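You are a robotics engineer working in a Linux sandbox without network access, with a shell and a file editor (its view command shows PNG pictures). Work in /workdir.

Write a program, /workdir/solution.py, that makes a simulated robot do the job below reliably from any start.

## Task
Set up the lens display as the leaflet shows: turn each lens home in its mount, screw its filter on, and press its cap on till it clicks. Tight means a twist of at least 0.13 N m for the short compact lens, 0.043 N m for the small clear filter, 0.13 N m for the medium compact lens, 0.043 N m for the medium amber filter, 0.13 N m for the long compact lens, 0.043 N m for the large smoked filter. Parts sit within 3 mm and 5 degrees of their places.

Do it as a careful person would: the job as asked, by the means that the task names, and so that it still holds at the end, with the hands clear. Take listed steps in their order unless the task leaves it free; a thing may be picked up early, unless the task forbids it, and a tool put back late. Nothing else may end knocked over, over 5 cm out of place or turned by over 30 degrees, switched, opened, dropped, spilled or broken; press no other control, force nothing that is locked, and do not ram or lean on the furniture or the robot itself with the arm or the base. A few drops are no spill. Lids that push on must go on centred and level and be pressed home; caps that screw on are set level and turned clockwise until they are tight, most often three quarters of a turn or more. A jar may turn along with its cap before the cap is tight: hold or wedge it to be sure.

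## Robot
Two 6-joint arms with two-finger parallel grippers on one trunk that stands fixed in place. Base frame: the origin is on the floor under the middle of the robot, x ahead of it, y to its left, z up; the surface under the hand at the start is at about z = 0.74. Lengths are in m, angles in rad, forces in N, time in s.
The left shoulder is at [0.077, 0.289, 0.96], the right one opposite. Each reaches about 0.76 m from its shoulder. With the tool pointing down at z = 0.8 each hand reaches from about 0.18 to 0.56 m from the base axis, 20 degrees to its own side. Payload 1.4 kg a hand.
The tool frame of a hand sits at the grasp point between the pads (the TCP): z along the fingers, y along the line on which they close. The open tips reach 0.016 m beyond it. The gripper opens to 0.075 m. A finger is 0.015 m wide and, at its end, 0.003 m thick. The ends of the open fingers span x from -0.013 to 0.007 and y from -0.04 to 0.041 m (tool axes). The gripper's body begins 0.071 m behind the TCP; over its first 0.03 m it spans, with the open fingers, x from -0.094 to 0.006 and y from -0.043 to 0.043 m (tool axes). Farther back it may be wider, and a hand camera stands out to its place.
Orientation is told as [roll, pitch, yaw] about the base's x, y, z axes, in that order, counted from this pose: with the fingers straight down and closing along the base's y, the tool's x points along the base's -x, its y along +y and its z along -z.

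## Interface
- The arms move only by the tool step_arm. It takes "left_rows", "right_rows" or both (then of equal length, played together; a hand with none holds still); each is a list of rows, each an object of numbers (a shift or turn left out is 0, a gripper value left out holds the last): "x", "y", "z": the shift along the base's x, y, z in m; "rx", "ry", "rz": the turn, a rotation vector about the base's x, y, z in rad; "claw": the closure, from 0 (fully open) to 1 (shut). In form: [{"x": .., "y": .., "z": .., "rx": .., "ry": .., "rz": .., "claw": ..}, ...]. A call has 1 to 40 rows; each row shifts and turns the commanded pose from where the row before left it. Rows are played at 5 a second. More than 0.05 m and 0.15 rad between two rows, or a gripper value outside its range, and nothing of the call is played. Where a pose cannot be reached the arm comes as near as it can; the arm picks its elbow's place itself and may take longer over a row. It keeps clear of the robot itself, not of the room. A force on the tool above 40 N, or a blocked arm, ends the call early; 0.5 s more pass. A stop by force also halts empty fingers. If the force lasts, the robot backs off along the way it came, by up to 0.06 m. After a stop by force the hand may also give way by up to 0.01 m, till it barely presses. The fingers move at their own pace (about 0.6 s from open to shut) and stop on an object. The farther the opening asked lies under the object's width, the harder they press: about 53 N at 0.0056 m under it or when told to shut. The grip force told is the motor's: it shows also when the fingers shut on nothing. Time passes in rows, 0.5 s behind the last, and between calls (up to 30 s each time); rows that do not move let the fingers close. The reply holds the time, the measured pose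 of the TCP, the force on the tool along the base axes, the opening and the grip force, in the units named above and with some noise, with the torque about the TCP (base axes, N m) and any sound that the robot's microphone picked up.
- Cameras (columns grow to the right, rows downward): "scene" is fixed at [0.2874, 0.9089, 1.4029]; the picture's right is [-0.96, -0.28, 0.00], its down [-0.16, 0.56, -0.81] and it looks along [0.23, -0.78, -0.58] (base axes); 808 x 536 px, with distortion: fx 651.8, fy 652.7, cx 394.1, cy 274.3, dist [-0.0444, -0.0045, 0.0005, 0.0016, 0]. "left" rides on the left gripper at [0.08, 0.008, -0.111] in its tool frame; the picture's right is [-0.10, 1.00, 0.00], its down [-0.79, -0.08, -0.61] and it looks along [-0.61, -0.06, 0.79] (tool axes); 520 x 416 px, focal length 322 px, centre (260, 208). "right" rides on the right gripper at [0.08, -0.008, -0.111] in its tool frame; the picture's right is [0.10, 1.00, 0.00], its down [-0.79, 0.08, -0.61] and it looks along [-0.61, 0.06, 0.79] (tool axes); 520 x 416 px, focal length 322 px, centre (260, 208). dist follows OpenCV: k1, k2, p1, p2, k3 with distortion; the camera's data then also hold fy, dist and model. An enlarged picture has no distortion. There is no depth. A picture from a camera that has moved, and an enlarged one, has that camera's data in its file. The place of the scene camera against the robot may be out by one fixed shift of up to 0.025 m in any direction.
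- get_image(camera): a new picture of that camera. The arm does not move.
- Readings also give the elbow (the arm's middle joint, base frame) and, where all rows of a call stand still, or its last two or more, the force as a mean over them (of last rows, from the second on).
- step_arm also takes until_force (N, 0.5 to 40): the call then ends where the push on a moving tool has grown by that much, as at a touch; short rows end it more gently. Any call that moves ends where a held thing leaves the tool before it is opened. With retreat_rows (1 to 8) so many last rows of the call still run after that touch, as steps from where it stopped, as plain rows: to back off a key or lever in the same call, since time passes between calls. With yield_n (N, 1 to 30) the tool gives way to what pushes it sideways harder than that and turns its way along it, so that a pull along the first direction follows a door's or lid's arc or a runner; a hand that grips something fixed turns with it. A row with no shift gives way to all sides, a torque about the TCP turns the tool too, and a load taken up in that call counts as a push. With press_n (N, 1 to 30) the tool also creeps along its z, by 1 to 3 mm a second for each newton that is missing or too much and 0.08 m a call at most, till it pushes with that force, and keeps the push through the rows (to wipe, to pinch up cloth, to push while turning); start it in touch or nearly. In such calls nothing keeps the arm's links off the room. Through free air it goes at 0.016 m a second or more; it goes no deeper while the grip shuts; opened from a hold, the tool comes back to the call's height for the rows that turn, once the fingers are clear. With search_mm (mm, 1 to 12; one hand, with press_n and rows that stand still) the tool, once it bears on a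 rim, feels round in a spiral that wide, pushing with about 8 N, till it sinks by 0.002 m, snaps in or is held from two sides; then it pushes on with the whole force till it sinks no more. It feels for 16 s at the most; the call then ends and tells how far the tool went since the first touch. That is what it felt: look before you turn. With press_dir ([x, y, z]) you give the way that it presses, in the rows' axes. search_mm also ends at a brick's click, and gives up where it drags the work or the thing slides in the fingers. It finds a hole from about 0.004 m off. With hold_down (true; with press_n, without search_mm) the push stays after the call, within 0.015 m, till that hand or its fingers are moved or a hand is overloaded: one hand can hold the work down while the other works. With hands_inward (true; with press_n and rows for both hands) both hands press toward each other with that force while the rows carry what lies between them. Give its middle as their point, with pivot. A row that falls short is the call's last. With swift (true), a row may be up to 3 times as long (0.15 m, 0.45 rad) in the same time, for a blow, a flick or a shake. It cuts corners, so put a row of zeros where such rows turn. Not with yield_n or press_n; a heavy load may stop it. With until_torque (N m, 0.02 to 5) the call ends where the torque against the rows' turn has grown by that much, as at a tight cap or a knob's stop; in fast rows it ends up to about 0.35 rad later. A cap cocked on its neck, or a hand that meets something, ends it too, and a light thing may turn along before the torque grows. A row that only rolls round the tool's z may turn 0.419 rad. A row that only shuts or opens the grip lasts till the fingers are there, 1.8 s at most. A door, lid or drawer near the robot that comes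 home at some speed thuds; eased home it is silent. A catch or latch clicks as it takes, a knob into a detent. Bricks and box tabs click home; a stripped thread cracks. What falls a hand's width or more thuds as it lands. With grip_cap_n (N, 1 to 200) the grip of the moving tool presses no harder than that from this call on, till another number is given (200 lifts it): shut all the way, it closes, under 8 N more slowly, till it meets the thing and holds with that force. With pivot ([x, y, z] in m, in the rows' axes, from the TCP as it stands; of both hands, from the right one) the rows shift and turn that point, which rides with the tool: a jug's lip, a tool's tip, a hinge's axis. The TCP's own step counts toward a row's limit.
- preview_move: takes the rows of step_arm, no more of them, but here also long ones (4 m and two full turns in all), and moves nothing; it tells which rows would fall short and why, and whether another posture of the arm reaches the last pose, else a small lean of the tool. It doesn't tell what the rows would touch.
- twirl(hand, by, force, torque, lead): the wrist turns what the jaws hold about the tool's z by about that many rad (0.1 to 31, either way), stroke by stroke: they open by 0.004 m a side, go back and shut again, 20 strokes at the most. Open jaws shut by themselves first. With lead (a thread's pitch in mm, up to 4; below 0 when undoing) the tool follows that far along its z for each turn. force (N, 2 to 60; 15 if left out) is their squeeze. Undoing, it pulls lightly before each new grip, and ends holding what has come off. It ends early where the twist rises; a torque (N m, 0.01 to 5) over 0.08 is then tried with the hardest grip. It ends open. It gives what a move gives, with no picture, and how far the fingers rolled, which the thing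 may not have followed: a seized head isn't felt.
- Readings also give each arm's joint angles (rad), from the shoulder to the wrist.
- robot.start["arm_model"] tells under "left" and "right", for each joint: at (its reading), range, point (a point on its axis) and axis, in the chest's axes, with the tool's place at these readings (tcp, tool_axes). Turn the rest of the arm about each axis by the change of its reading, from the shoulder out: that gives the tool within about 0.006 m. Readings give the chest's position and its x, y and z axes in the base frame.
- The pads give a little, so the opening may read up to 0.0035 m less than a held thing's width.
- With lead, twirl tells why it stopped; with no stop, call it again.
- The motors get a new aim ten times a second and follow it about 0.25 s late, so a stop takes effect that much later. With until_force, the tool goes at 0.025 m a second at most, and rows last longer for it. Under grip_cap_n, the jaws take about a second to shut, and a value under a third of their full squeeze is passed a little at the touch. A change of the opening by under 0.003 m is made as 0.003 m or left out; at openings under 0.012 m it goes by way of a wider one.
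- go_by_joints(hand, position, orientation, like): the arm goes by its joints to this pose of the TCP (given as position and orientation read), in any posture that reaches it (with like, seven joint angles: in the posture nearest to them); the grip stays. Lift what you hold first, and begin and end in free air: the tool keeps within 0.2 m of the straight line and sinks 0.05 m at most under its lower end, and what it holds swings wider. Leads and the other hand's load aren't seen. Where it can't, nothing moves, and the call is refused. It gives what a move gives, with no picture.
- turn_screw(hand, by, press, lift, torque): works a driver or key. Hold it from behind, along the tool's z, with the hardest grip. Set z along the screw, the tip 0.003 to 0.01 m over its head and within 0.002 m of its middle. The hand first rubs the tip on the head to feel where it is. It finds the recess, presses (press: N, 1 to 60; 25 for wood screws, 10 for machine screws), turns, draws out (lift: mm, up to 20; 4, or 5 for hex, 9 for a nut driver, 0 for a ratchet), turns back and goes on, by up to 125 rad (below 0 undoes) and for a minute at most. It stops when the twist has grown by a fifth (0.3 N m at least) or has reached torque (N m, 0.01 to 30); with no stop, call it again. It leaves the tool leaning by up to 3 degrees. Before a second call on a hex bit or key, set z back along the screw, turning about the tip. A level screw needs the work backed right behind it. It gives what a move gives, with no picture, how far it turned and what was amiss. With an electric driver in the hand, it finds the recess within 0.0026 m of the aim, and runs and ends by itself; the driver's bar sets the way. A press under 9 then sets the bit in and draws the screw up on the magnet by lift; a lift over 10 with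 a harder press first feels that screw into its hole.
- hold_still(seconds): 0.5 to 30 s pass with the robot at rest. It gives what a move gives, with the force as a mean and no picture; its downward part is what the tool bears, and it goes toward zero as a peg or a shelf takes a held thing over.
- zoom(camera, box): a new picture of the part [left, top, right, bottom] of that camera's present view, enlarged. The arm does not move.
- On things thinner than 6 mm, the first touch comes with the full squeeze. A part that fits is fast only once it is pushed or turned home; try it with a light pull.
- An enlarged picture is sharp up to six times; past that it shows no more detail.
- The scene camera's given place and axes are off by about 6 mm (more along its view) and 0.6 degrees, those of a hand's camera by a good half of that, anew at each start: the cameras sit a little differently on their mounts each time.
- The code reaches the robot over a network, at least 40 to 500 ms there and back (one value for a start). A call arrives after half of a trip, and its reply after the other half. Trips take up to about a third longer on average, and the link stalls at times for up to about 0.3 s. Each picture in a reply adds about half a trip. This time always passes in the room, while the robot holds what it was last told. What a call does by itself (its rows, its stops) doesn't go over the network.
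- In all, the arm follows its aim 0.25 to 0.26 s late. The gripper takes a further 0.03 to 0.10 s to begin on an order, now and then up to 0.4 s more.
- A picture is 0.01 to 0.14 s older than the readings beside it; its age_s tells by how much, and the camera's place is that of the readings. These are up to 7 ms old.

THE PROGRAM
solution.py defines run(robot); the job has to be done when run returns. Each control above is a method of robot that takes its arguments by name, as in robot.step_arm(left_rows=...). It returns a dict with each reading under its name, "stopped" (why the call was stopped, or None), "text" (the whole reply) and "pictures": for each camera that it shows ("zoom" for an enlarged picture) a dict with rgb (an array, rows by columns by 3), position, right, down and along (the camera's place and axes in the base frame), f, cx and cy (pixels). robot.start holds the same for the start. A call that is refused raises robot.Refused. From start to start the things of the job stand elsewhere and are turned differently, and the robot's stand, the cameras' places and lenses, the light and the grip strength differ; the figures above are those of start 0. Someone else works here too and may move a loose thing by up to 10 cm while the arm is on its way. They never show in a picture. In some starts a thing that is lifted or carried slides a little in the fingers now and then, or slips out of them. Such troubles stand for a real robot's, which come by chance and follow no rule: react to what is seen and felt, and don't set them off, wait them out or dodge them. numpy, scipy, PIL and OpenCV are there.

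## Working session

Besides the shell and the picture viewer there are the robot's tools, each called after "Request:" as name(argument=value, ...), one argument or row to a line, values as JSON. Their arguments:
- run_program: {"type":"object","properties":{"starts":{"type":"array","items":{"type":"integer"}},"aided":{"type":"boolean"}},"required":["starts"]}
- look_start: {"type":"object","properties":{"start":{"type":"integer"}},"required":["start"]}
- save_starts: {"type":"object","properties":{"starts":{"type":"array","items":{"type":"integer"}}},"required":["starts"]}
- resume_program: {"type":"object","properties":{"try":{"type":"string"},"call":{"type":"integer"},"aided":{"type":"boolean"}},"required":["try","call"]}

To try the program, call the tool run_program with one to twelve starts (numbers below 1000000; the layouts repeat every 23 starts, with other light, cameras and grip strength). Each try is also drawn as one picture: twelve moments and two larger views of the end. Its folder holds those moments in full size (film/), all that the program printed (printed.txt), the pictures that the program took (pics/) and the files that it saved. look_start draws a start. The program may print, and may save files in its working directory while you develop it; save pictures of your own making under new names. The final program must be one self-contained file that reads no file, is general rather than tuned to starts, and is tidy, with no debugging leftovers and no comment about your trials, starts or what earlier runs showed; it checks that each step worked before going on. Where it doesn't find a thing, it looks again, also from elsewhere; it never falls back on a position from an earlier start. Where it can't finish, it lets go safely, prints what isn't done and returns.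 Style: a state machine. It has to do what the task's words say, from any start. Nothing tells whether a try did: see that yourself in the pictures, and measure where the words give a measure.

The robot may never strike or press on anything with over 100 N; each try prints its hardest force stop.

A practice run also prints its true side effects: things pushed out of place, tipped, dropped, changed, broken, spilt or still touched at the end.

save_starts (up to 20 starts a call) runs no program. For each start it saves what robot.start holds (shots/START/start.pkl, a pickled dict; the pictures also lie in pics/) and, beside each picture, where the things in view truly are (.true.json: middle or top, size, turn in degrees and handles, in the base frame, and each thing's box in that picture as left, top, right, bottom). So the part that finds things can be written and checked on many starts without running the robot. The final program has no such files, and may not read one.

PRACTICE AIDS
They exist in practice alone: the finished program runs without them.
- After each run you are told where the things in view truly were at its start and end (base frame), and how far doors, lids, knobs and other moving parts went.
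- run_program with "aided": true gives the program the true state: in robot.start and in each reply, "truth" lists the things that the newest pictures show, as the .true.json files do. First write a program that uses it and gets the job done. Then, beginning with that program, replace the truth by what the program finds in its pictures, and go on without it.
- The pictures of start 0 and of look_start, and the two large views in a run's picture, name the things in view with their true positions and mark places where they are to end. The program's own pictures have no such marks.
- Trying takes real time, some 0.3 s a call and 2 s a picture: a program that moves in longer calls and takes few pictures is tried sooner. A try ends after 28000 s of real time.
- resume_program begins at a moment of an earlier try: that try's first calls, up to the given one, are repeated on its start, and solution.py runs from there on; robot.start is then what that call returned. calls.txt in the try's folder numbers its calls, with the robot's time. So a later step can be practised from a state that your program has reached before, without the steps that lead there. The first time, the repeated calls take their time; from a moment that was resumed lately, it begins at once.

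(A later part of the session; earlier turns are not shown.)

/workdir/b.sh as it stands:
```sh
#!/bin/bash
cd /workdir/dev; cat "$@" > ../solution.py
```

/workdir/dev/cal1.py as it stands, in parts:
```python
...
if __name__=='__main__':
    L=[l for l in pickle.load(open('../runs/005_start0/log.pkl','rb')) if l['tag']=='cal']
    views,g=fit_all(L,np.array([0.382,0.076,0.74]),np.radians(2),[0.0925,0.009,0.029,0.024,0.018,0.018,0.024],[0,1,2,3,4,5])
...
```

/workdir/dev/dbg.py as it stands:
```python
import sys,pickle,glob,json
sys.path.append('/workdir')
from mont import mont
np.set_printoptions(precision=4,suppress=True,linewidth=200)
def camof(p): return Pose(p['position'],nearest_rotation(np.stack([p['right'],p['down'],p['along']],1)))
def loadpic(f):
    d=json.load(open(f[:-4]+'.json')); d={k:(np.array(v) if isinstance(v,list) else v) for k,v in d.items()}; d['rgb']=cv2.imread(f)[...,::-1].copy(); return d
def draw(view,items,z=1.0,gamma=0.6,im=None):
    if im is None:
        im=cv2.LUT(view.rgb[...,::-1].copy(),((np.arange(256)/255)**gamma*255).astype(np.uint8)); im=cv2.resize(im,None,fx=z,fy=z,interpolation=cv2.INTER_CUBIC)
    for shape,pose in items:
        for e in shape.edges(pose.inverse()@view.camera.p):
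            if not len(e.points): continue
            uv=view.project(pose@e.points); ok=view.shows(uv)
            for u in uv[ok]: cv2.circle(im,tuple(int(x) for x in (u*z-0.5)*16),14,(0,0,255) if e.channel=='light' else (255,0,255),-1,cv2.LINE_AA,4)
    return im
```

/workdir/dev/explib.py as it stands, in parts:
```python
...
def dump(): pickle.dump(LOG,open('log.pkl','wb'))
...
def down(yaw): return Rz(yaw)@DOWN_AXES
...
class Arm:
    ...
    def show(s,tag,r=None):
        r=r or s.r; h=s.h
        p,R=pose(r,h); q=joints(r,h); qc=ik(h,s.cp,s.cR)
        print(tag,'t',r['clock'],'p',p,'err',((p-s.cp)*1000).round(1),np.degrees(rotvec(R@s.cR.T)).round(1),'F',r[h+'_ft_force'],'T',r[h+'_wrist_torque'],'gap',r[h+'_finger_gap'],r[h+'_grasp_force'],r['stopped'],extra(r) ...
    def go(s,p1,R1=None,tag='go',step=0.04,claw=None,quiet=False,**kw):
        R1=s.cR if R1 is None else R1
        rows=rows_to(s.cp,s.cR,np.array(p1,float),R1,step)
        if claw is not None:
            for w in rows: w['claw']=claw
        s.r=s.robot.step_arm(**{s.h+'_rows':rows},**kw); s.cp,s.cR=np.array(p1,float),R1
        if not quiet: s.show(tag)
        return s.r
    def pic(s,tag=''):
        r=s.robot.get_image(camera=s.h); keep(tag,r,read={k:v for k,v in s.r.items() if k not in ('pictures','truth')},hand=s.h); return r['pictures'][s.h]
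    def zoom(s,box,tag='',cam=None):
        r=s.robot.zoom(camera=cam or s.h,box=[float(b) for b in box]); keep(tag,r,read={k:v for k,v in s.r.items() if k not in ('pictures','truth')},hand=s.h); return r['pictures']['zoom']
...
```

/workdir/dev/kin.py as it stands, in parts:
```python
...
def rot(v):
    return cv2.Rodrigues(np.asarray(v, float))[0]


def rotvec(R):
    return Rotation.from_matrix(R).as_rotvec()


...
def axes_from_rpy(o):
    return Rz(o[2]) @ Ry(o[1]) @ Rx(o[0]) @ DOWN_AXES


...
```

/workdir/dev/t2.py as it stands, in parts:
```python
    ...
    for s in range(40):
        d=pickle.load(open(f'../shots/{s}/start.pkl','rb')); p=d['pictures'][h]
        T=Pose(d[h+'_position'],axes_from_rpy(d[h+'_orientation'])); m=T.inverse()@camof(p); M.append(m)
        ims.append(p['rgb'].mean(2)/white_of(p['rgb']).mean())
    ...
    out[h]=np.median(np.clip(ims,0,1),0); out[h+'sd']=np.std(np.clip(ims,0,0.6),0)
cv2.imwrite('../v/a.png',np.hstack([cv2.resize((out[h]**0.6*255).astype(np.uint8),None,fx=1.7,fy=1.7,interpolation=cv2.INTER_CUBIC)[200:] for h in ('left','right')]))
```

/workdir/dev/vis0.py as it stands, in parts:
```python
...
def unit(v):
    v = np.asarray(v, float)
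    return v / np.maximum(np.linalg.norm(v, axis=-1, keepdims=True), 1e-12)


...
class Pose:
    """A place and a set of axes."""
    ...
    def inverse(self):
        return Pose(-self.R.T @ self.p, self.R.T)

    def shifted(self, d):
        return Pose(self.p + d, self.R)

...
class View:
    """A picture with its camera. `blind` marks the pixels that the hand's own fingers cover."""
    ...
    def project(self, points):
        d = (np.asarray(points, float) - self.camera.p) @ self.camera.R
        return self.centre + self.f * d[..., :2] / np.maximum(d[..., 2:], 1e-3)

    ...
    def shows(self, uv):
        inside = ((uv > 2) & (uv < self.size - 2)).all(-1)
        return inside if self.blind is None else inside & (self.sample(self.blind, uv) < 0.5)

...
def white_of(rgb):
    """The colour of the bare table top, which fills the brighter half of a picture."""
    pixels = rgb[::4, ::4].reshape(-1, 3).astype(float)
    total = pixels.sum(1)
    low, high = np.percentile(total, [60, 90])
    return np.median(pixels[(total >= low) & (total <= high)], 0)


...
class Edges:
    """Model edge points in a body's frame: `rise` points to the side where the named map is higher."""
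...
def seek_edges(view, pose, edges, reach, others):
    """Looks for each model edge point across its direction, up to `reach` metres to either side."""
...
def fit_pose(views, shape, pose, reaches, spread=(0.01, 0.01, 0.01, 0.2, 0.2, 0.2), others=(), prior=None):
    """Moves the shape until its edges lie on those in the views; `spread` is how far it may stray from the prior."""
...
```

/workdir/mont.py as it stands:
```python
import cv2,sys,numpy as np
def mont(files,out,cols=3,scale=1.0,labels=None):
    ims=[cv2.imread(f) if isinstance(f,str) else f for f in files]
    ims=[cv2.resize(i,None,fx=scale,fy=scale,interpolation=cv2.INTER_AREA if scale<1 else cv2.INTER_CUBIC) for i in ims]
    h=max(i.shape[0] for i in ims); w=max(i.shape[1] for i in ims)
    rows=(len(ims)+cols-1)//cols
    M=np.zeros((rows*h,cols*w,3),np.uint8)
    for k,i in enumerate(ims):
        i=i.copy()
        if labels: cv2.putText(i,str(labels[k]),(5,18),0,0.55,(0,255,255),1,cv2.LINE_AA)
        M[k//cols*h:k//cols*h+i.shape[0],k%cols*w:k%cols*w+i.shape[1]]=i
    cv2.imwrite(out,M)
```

View /workdir/v/a.png

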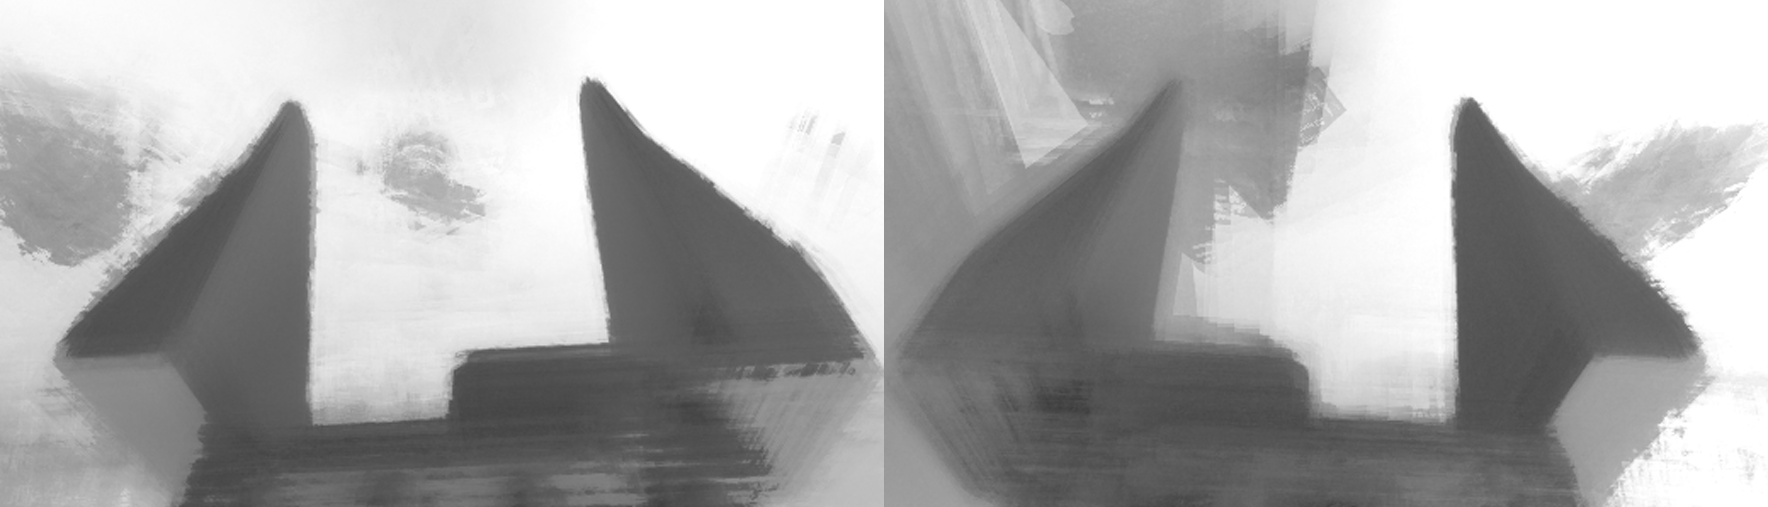

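```bash
cd /workdir/dev; cat > t3.py <<'E'
exec(open('kin.py').read()+open('vis0.py').read()+open('dbg.py').read())
from scipy.optimize import least_squares
ZO=np.array([0.0145,0.008,0,-0.008,-0.016,-0.03,-0.045]); ZI=np.array([0.014,0,-0.015,-0.03])
g=np.r_[[0.003,0.0045,0.006,0.008,0.012,0.02,0.028],[-0.0065,-0.017,-0.029,-0.042],0.016]
def pts(g,gap):
    P=[];T=[];O=[]
    for s in (-1,1):
        z=np.linspace(ZO[-1],ZO[0],40); a=np.stack([0*z+0.006,s*(gap/2+np.interp(z,ZO[::-1],g[:7][::-1])),z],1); P+=[a];T+=[unit(np.gradient(a,axis=0))];O+=[np.tile([0,s,0],(40,1))]
        z=np.linspace(ZI[-1],ZI[0],30); a=np.stack([np.interp(z,ZI[::-1],g[7:11][::-1]),0*z+s*gap/2,z],1); P+=[a];T+=[unit(np.gradient(a,axis=0))];O+=[np.tile([0,-s,0],(30,1))]
        x=np.linspace(-0.004,0.004,8); P+=[np.stack([x,0*x+s*gap/2,0*x+g[11]],1)];T+=[np.tile([1,0,0],(8,1))];O+=[np.tile([0,-s,0],(8,1))]
        x=np.linspace(0.001,0.002,4); P+=[np.stack([0*x+0.005,s*(gap/2+x),0*x+g[11]],1)];T+=[np.tile([0,1,0],(4,1))];O+=[np.tile([0,0,1],(4,1))]
    return [np.concatenate(a).astype(float) for a in (P,T,O)]
class F:
    cylinders=()
    def __init__(s,gap): s.gap=gap
    def edges(s,eye): return [Edges(*pts(g,s.gap),'light')]
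V=[]
for h in ('left','right'):
    for s in range(40):
        d=pickle.load(open(f'../shots/{s}/start.pkl','rb')); p=d['pictures'][h]
        T=Pose(d[h+'_position'],axes_from_rpy(d[h+'_orientation'])); m=T.inverse()@camof(p)
        V.append([View(p,m,white_of(p['rgb'])),F(d[h+'_finger_gap']),Pose([0,0,0]),h])
for it in range(7):
    num=np.zeros((12,12)); rhs=np.zeros(12)
    for v in V:
        r=fit_pose([v[0]],v[1],v[2],(0.004,0.002) if it<3 else (0.002,0.001),spread=(.003,.003,.003,.006,.006,.006),prior=Pose([0,0,0])); v[2]=r.pose; v.append(r.share)
    mean=np.median([v[2].p for v in V],0)
    for v in V:
        pose=v[2].shifted(-mean*np.array([1,1,0])); e=v[1].edges(None)[0]; e.points=e.points; hit=seek_edges(v[0],pose,e,0.003 if it<3 else 0.0012,())
        P0=pts(g,v[1].gap)[0]; keep=v[0].shows(v[0].project(pose@P0)); _,uv,n,w,sc=hit
        f=lambda gg:((uv-v[0].project(pose@pts(gg,v[1].gap)[0][keep]))*n).sum(1)
        r0=f(g); J=np.stack([(f(g+np.eye(12)[i]*1e-4)-r0)/1e-4 for i in range(12)],1); w=w/(1+(r0/(3 if it<3 else 1))**2)
        num+=(J*w[:,None]).T@J; rhs+=J.T@(w*r0)
    g[:11]-=np.linalg.solve(num[:11,:11],rhs[:11])
    print(it,g,mean,np.median([v[-1] for v in V]))
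for h in ('left','right'):
    W=[v for v in V if v[3]==h and v[-1]>0.6]; A=np.array([v[2].p for v in W]); C=np.array([v[0].camera.p for v in W])
    print(h,len(W),A.mean(0),A.std(0),np.degrees(np.std([rotvec(v[2].R) for v in W],0)),[np.corrcoef(A[:,i],C[:,i])[0,1].round(2) for i in range(3)])
mont([draw(v[0],[(v[1],v[2])],2)[280:700,100:900] for v in V[5::20]],'../v/a.png',2)
E
python3 t3.py
```

```text
0 [ 0.0031  0.0044  0.0058  0.0074  0.0105  0.0187  0.0278 -0.0069 -0.0186 -0.0285 -0.0389  0.016 ] [-0.0006 -0.0005 -0.0014] 0.4695121951219512
1 [ 0.0033  0.0045  0.0059  0.0074  0.0105  0.0167  0.0267 -0.0073 -0.0189 -0.0282 -0.0379  0.016 ] [ 0.     -0.0004 -0.0013] 0.6707317073170732
2 [ 0.0032  0.0044  0.0059  0.0073  0.0104  0.0164  0.0238 -0.0074 -0.019  -0.0283 -0.0378  0.016 ] [-0.0001 -0.0004 -0.0013] 0.7804878048780488
3 [ 0.0032  0.0044  0.0059  0.0073  0.0104  0.0164  0.0232 -0.0075 -0.019  -0.0282 -0.0377  0.016 ] [-0.     -0.0004 -0.0013] 0.823170731707317
4 [ 0.0032  0.0044  0.0059  0.0072  0.0103  0.0164  0.0229 -0.0075 -0.019  -0.0282 -0.0377  0.016 ] [-0.0002 -0.0004 -0.0012] 0.8780487804878049
5 [ 0.0032  0.0043  0.0058  0.0072  0.0102  0.0163  0.0227 -0.0075 -0.0191 -0.0282 -0.0377  0.016 ] [-0.0002 -0.0004 -0.0012] 0.8902439024390244
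6 [ 0.0031  0.0043  0.0058  0.0071  0.0102  0.0163  0.0227 -0.0075 -0.0191 -0.0282 -0.0377  0.016 ] [-0.0001 -0.0004 -0.0011] 0.8902439024390244
left 39 [ 0.0001  0.0001 -0.0018] [0.0035 0.0022 0.0035] [0.16   0.1617 0.0905] [np.float64(0.25), np.float64(0.59), np.float64(0.28)]
right 39 [-0.     -0.0006 -0.0016] [0.003  0.0021 0.0034] [0.1715 0.1491 0.1063] [np.float64(-0.05), np.float64(0.49), np.float64(-0.33)]
```

View /workdir/v/a.png

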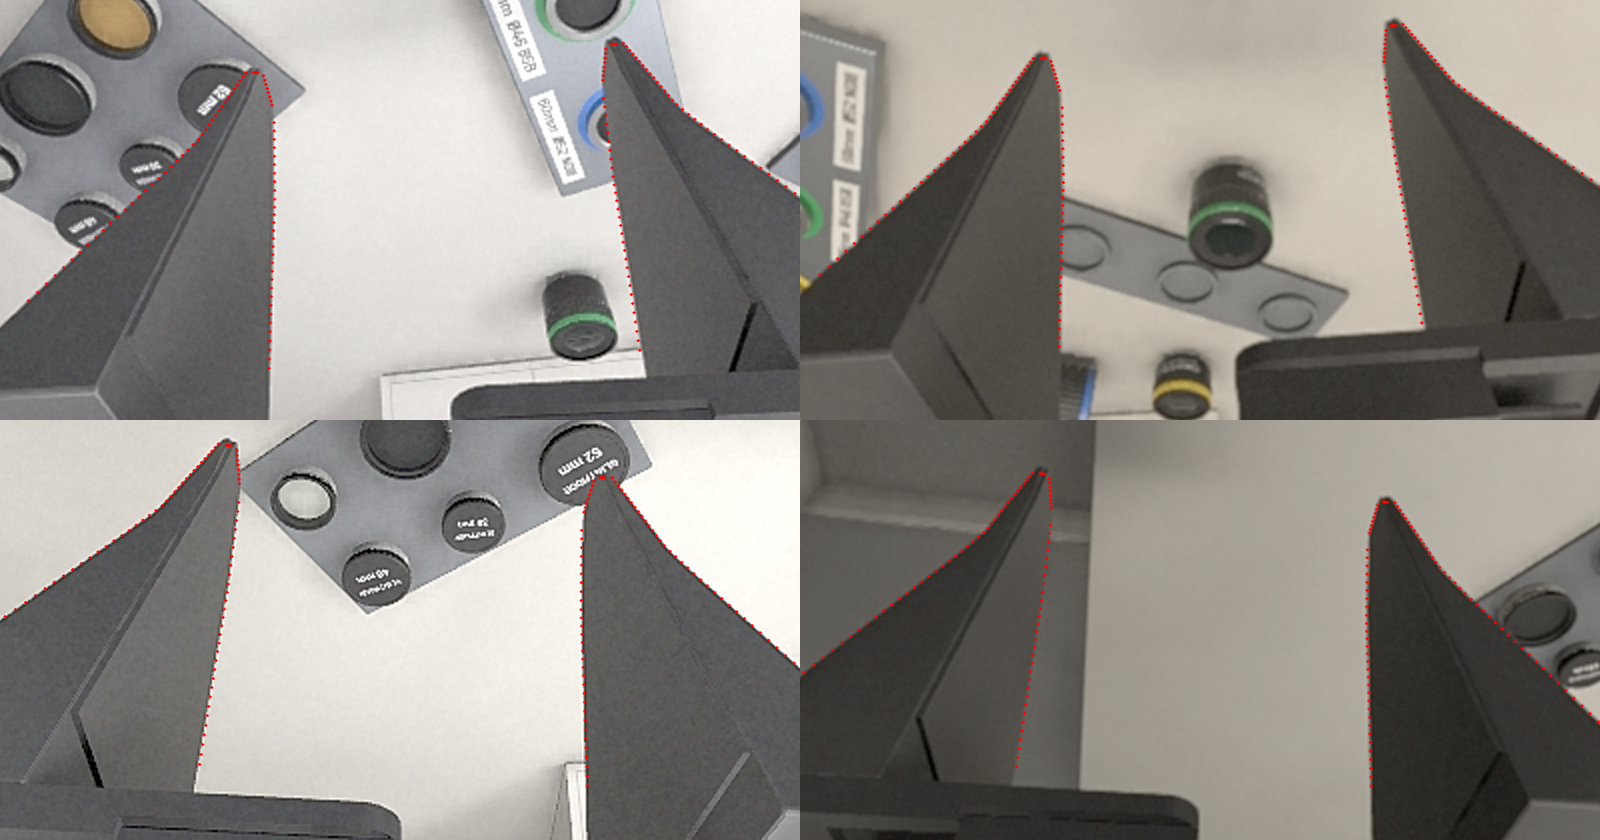

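```bash
cd /workdir/dev; cat > e9.py <<'E'
def run(robot):
    L=Arm(robot,'left'); Rr=Arm(robot,'right')
    L.go([0.27,0.56,0.87],down(0.9),quiet=True); Rr.go([0.31,-0.44,0.85],down(-0.1),quiet=True)
    for A in (L,Rr):
        for cl in (0,0.3,0.6,0.85):
            A.go(A.cp,claw=cl,quiet=True); A.r=robot.hold_still(seconds=0.5); A.pic('f'); A.zoom([130,130,390,338] if cl else [110,110,410,350],'f')
    dump()
E
/workdir/b.sh kin.py explib.py e9.py
```

```text
(no output)
```

Request:
run_program(
  starts=[0,3,5],
)

```text
start 0: the program ran to its end; ended at 30 s after 34 calls; force stops 0; side effects: none; picture: runs/012_start0/film.png
truly, at the start (base frame, m): lens display rail middle [0.382, 0.076, 0.752], turned 2.0 degrees; short compact lens middle [0.513, 0.229, 0.76], turned 151.0 degrees; small clear filter middle [0.485, -0.248, 0.759], turned -85.0 degrees; small pinch cap middle [0.503, -0.138, 0.759], turned -80.0 degrees; medium compact lens middle [0.601, 0.127, 0.767], turned -83.0 degrees; medium amber filter middle [0.393, -0.117, 0.759], turned -65.0 degrees; medium pinch cap middle [0.549, -0.203, 0.759], turned -66.0 degrees; long compact lens middle [0.75, 0.514, 0.769], turned -56.0 degrees; large smoked filter middle [0.439, -0.182, 0.759], turned -45.0 degrees; large pinch cap middle [0.457, -0.072, 0.759], turned -52.0 degrees; filter board middle [0.471, -0.16, 0.747], turned -55.0 degrees; lens holder middle [0.535, 0.42, 0.747], turned -122.0 degrees
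truly, at the end (base frame, m): lens display rail middle [0.382, 0.076, 0.752], turned 2.0 degrees; short compact lens middle [0.513, 0.229, 0.76], turned 151.0 degrees; small clear filter middle [0.485, -0.248, 0.759], turned -85.0 degrees; small pinch cap middle [0.503, -0.138, 0.759], turned -80.0 degrees; medium compact lens middle [0.601, 0.127, 0.767], turned -83.0 degrees; medium amber filter middle [0.393, -0.117, 0.759], turned -65.0 degrees; medium pinch cap middle [0.549, -0.203, 0.759], turned -66.0 degrees; long compact lens middle [0.75, 0.514, 0.769], turned -56.0 degrees; large smoked filter middle [0.439, -0.182, 0.759], turned -45.0 degrees; large pinch cap middle [0.457, -0.072, 0.759], turned -52.0 degrees; lens holder middle [0.535, 0.42, 0.747], turned -122.0 degrees; filter board middle [0.471, -0.16, 0.747], turned -55.0 degrees

start 3: the program ran to its end; ended at 24 s after 34 calls; force stops 0; side effects: none; picture: runs/012_start3/film.png
truly, at the start (base frame, m): lens display rail middle [0.376, 0.106, 0.752], turned -38.0 degrees; short compact lens middle [0.621, 0.018, 0.76], turned 67.0 degrees; small clear filter middle [0.56, -0.304, 0.759], turned -81.0 degrees; small pinch cap middle [0.57, -0.193, 0.759], turned -76.0 degrees; medium compact lens middle [0.533, 0.286, 0.767], turned -155.0 degrees; medium amber filter middle [0.459, -0.18, 0.759], turned -61.0 degrees; medium pinch cap middle [0.621, -0.255, 0.759], turned -62.0 degrees; long compact lens middle [0.645, 0.241, 0.769], turned 117.0 degrees; large smoked filter middle [0.51, -0.242, 0.759], turned -41.0 degrees; large pinch cap middle [0.52, -0.131, 0.759], turned -48.0 degrees; filter board middle [0.54, -0.217, 0.747], turned -51.0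 degrees
truly, at the end (base frame, m): lens display rail middle [0.376, 0.106, 0.752], turned -38.0 degrees; short compact lens middle [0.621, 0.018, 0.76], turned 67.0 degrees; small clear filter middle [0.56, -0.304, 0.759], turned -81.0 degrees; small pinch cap middle [0.57, -0.193, 0.759], turned -76.0 degrees; medium compact lens middle [0.533, 0.286, 0.767], turned -155.0 degrees; medium amber filter middle [0.459, -0.18, 0.759], turned -61.0 degrees; medium pinch cap middle [0.621, -0.255, 0.759], turned -62.0 degrees; long compact lens middle [0.645, 0.241, 0.769], turned 117.0 degrees; large smoked filter middle [0.51, -0.242, 0.759], turned -41.0 degrees; large pinch cap middle [0.52, -0.131, 0.759], turned -48.0 degrees; filter board middle [0.54, -0.217, 0.747], turned -51.0 degrees; lens holder middle [0.57, 0.41, 0.747], turned -154.0 degrees

start 5: the program ran to its end; ended at 24 s after 34 calls; force stops 0; side effects: none; picture: runs/012_start5/film.png
truly, at the start (base frame, m): lens display rail middle [0.357, 0.151, 0.752], turned 19.0 degrees; short compact lens middle [0.439, 0.396, 0.76], turned -125.0 degrees; small clear filter middle [0.445, -0.238, 0.759], turned -82.0 degrees; small pinch cap middle [0.456, -0.127, 0.759], turned -77.0 degrees; medium compact lens middle [0.626, 0.171, 0.767], turned 123.0 degrees; medium amber filter middle [0.346, -0.113, 0.759], turned -62.0 degrees; medium pinch cap middle [0.506, -0.19, 0.759], turned -63.0 degrees; long compact lens middle [0.674, 0.571, 0.769], turned -90.0 degrees; large smoked filter middle [0.395, -0.176, 0.759], turned -42.0 degrees; large pinch cap middle [0.407, -0.064, 0.759], turned -49.0 degrees; filter board middle [0.426, -0.151, 0.747], turned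 -52.0 degrees
truly, at the end (base frame, m): lens display rail middle [0.357, 0.151, 0.752], turned 19.0 degrees; short compact lens middle [0.439, 0.396, 0.76], turned -125.0 degrees; small clear filter middle [0.445, -0.238, 0.759], turned -82.0 degrees; medium compact lens middle [0.626, 0.171, 0.767], turned 123.0 degrees; medium pinch cap middle [0.506, -0.19, 0.759], turned -63.0 degrees; long compact lens middle [0.674, 0.571, 0.769], turned -90.0 degrees; lens holder middle [0.535, 0.42, 0.747], turned -122.0 degrees; filter board middle [0.426, -0.151, 0.747], turned -52.0 degrees
```

```bash
cd /workdir/dev; cat > t4.py <<'E'
exec(open('kin.py').read()+open('vis0.py').read()+open('dbg.py').read())
ZO=np.array([0.014,0.008,0,-0.008,-0.016,-0.03]); ZI=np.array([0.0135,0,-0.015,-0.03])
g=np.r_[[0.0032,0.0043,0.0058,0.0071,0.0102,0.0163],[0.0065]*6,[-0.0075,-0.019,-0.028,-0.038],[0.0003]*4,0.016,0.0003,0.0065]
def pts(g,gap):
    P=[];T=[];O=[]
    I=lambda z,Z,v:np.interp(z,Z[::-1],v[::-1])
    for s in (-1,1):
        z=np.linspace(ZO[-1],ZO[0],40); a=np.stack([I(z,ZO,g[6:12]),s*(gap/2+I(z,ZO,g[:6])),z],1); P+=[a];T+=[unit(np.gradient(a,axis=0))];O+=[np.tile([0,s,0],(40,1))]
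        z=np.linspace(ZI[-1],ZI[0],30); a=np.stack([I(z,ZI,g[12:16]),s*(gap/2+I(z,ZI,g[16:20])),z],1); P+=[a];T+=[unit(np.gradient(a,axis=0))];O+=[np.tile([0,-s,0],(30,1))]
        x=np.linspace(-0.004,0.004,8); P+=[np.stack([x,0*x+s*(gap/2+g[21]),0*x+g[20]],1)];T+=[np.tile([1,0,0],(8,1))];O+=[np.tile([0,-s,0],(8,1))]
        x=np.linspace(0.001,0.002,6); P+=[np.stack([0*x+g[22],s*(gap/2+x),0*x+g[20]],1)];T+=[np.tile([0,1,0],(6,1))];O+=[np.tile([0,0,1],(6,1))]
    return [np.concatenate(a).astype(float) for a in (P,T,O)]
class F:
    cylinders=()
    def __init__(s,gap): s.gap=gap
    def edges(s,eye): return [Edges(*pts(g,s.gap),'light')]
G=[]
for d in sorted(glob.glob('../runs/012*')):
    L=pickle.load(open(d+'/log.pkl','rb'))
    for h in ('left','right'):
        vs=[]
        for l in L:
            if l['hand']!=h: continue
            r=l['read']; p=list(l['pictures'].values())[0]; T=Pose(r[h+'_position'],axes_from_rpy(r[h+'_orientation']))
            if 'zoom' not in l['pictures']: w=white_of(p['rgb']); m=m if vs else T.inverse()@camof(p); continue
            vs.append((View(p,m,w),r[h+'_finger_gap']))
        G.append(dict(vs=vs,x=np.zeros(6)))
        G[-1]['x'][:3]=fit_pose([vs[0][0]],F(vs[0][1]),Pose([0,0,0]),(0.005,0.004,0.002),spread=(.003,.003,.003,.003,.003,.003)).pose.p
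n=len(g); g0=g.copy()
for it in range(8):
    N=n+6*len(G); H=np.zeros((N,N)); b=np.zeros(N); E=[]
    for k,c in enumerate(G):
        for v,gap in c['vs']:
            PO=lambda x:Pose(x[:3],rot(x[3:]))
            pose=PO(c['x']); hit=seek_edges(v,pose,F(gap).edges(0)[0],0.002 if it<3 else 0.001,()); keep=v.shows(v.project(pose@pts(g,gap)[0])); _,uv,nn,w,sc=hit
            f=lambda z:((uv-v.project(PO(z[n:])@pts(z[:n],gap)[0][keep]))*nn).sum(1)
            z=np.r_[g,c['x']]; r0=f(z); J=np.stack([(f(z+np.eye(n+6)[i]*1e-5)-r0)/1e-5 for i in range(n+6)],1); w=w/(1+(r0/(3 if it<3 else 0.7))**2)**2
            idx=np.r_[np.arange(n),n+6*k+np.arange(6)]; H[np.ix_(idx,idx)]+=(J*w[:,None]).T@J; b[idx]+=J.T@(w*r0); E.append(np.mean(np.abs(r0)<0.7))
    sg=np.r_[[0.003]*6,[0.0001]*1,[0.002]*5,[0.003]*8,1e-6,0.002,0.0001,np.tile([.003,.003,.003,.005,.005,.005],len(G))]
    x=np.r_[g-g0,np.concatenate([c['x'] for c in G])]
    d=-np.linalg.solve(H+np.diag(1/sg**2),b+x/sg**2); g+=d[:n]
    for k,c in enumerate(G): c['x']+=d[n+6*k:n+6*k+6]
print(g[:6],g[6:12],g[12:16],g[16:20],g[20:],np.round(E,2),sep='\n')
for c in G: print(c['x'][:3]*1000,np.degrees(c['x'][3:]))
c=G[0]; mont([draw(v,[(F(gap),Pose(c['x'][:3],rot(c['x'][3:])))],1.6)[:450] for v,gap in c['vs'][::3]],'../v/a.png',2)
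E
python3 t4.py
```

```text
[0.0032 0.0043 0.0057 0.0073 0.0093 0.0154]
[0.0065 0.0064 0.0065 0.006  0.0069 0.0068]
[-0.0065 -0.0188 -0.0325 -0.0459]
[-0.      0.0001  0.0011  0.002 ]
[0.016  0.0001 0.0065]
[0.96 0.96 0.93 0.91 0.92 0.96 0.87 0.95 0.96 0.95 0.92 0.92 0.98 0.97 0.94 0.92 0.98 0.96 0.94 0.93 0.37 0.43 0.29 0.22]
[ 0.4117 -1.696  -4.5722] [ 0.0144  0.1643 -0.0204]
[-1.2405 -1.3486 -0.54  ] [-0.0765  0.1646 -0.4079]
[-3.061  0.999 -0.008] [ 0.2234 -0.1948  0.2501]
[ 1.7658  0.6348 -4.3714] [-0.1252  0.1409 -0.2103]
[ 2.811   1.6109 -4.8755] [-0.5819  0.0757 -0.3534]
[ 7.2474 -1.7806 -7.6082] [ 0.0118 -0.09   -0.0057]
```

View /workdir/v/a.png

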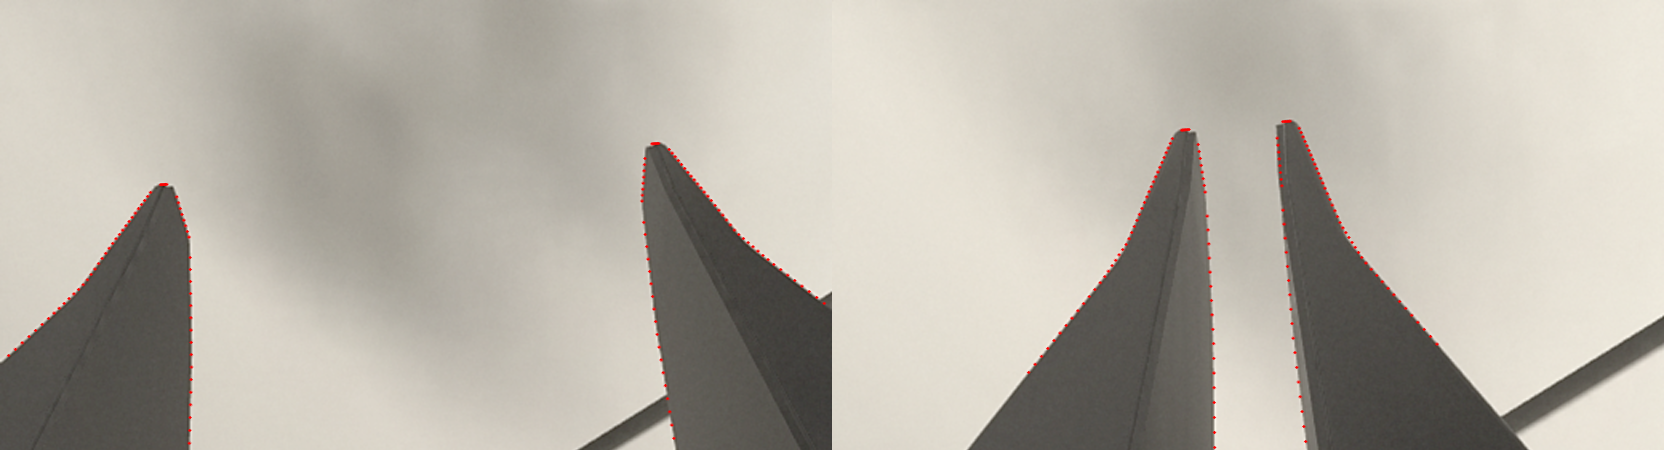

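```bash
cd /workdir; ls; ls dev runs; cat dev/kin.py
```

```text
b.sh
dev
mont.py
pics
runs
shots
solution.py
start0
v
vl.py
dev:
cal1.py
cal2.py
cal_views.pkl
dbg.py
e1.py
e2.py
e3.py
e4.py
e5.py
e6.py
e7.py
e8.py
e9.py
explib.py
kin.py
t1.py
t2.py
t3.py
t4.py
vis0.py

runs:
003_start0
004_start0
005_start0
006_start0
006_start1
006_start2
007_start0
008_start0
009_start0
010_start0
011_start11
011_start13
012_start0
012_start3
012_start5
import math
import numpy as np
import cv2
from scipy.spatial.transform import Rotation

UP = np.array([0.0, 0.0, 1.0])
DOWN_AXES = np.diag([-1.0, 1.0, -1.0])
SIDE = {"left": -1.0, "right": 1.0}
LOW = np.array([-2.583, -1.535, 0.035, -1.535, 0.035, -2.059])
HIGH = np.array([3.019, 2.059, 3.054, 1.535, 3.106, 2.059])


def rot(v):
    return cv2.Rodrigues(np.asarray(v, float))[0]


def rotvec(R):
    return Rotation.from_matrix(R).as_rotvec()


def Rx(a):
    c, s = math.cos(a), math.sin(a)
    return np.array([[1, 0, 0], [0, c, -s], [0, s, c]])


def Ry(a):
    c, s = math.cos(a), math.sin(a)
    return np.array([[c, 0, s], [0, 1, 0], [-s, 0, c]])


def Rz(a):
    c, s = math.cos(a), math.sin(a)
    return np.array([[c, -s, 0], [s, c, 0], [0, 0, 1]])


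def axes_from_rpy(o):
    return Rz(o[2]) @ Ry(o[1]) @ Rx(o[0]) @ DOWN_AXES


def fk(hand, q):
    s = SIDE[hand]
    H = Rz(s * q[0])
    a, b, c = q[1], q[1] + q[2] - 0.2402, q[1] + q[2] + q[3]
    r = 0.02 + 0.264 * math.sin(a) + 0.25224 * math.sin(b) + 0.0739 * math.sin(c)
    z = 0.96 + 0.264 * math.cos(a) + 0.25224 * math.cos(b) + 0.0739 * math.cos(c)
    R = H @ Ry(c - math.pi) @ Rx(-s * (q[4] - math.pi / 2)) @ DOWN_AXES @ Rz(s * q[5])
    return np.array([0.06, -0.3 * s, 0]) + H @ [r, 0, z] + R @ [0.044, 0, 0.1664], R


def ik(hand, p, R):
    s = SIDE[hand]
    w = p - R @ [0.044, 0, 0.1664] - [0.06, -0.3 * s, 0.96]
    h = math.atan2(w[1], w[0])
    L = Rz(-h) @ R
    z = L[:, 2]
    t5 = math.asin(max(-1, min(1, z[1])))
    c = math.atan2(z[0], z[2]) % (2 * math.pi)
    M = (Ry(c - math.pi) @ Rx(t5) @ DOWN_AXES).T @ L
    r = math.hypot(w[0], w[1]) - 0.02 - 0.0739 * math.sin(c)
    v = w[2] - 0.0739 * math.cos(c)
    d = math.hypot(r, v)
    k = (d * d - 0.264 ** 2 - 0.25224 ** 2) / (2 * 0.264 * 0.25224)
    if abs(k) > 1:
        return None
    e = math.acos(k)
    a = math.atan2(r, v) - math.atan2(0.25224 * math.sin(e), 0.264 + 0.25224 * math.cos(e))
    return np.array([s * h, a, e + 0.2402, c - a - e - 0.2402, math.pi / 2 - s * t5, s * math.atan2(M[1, 0], M[0, 0])])
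```

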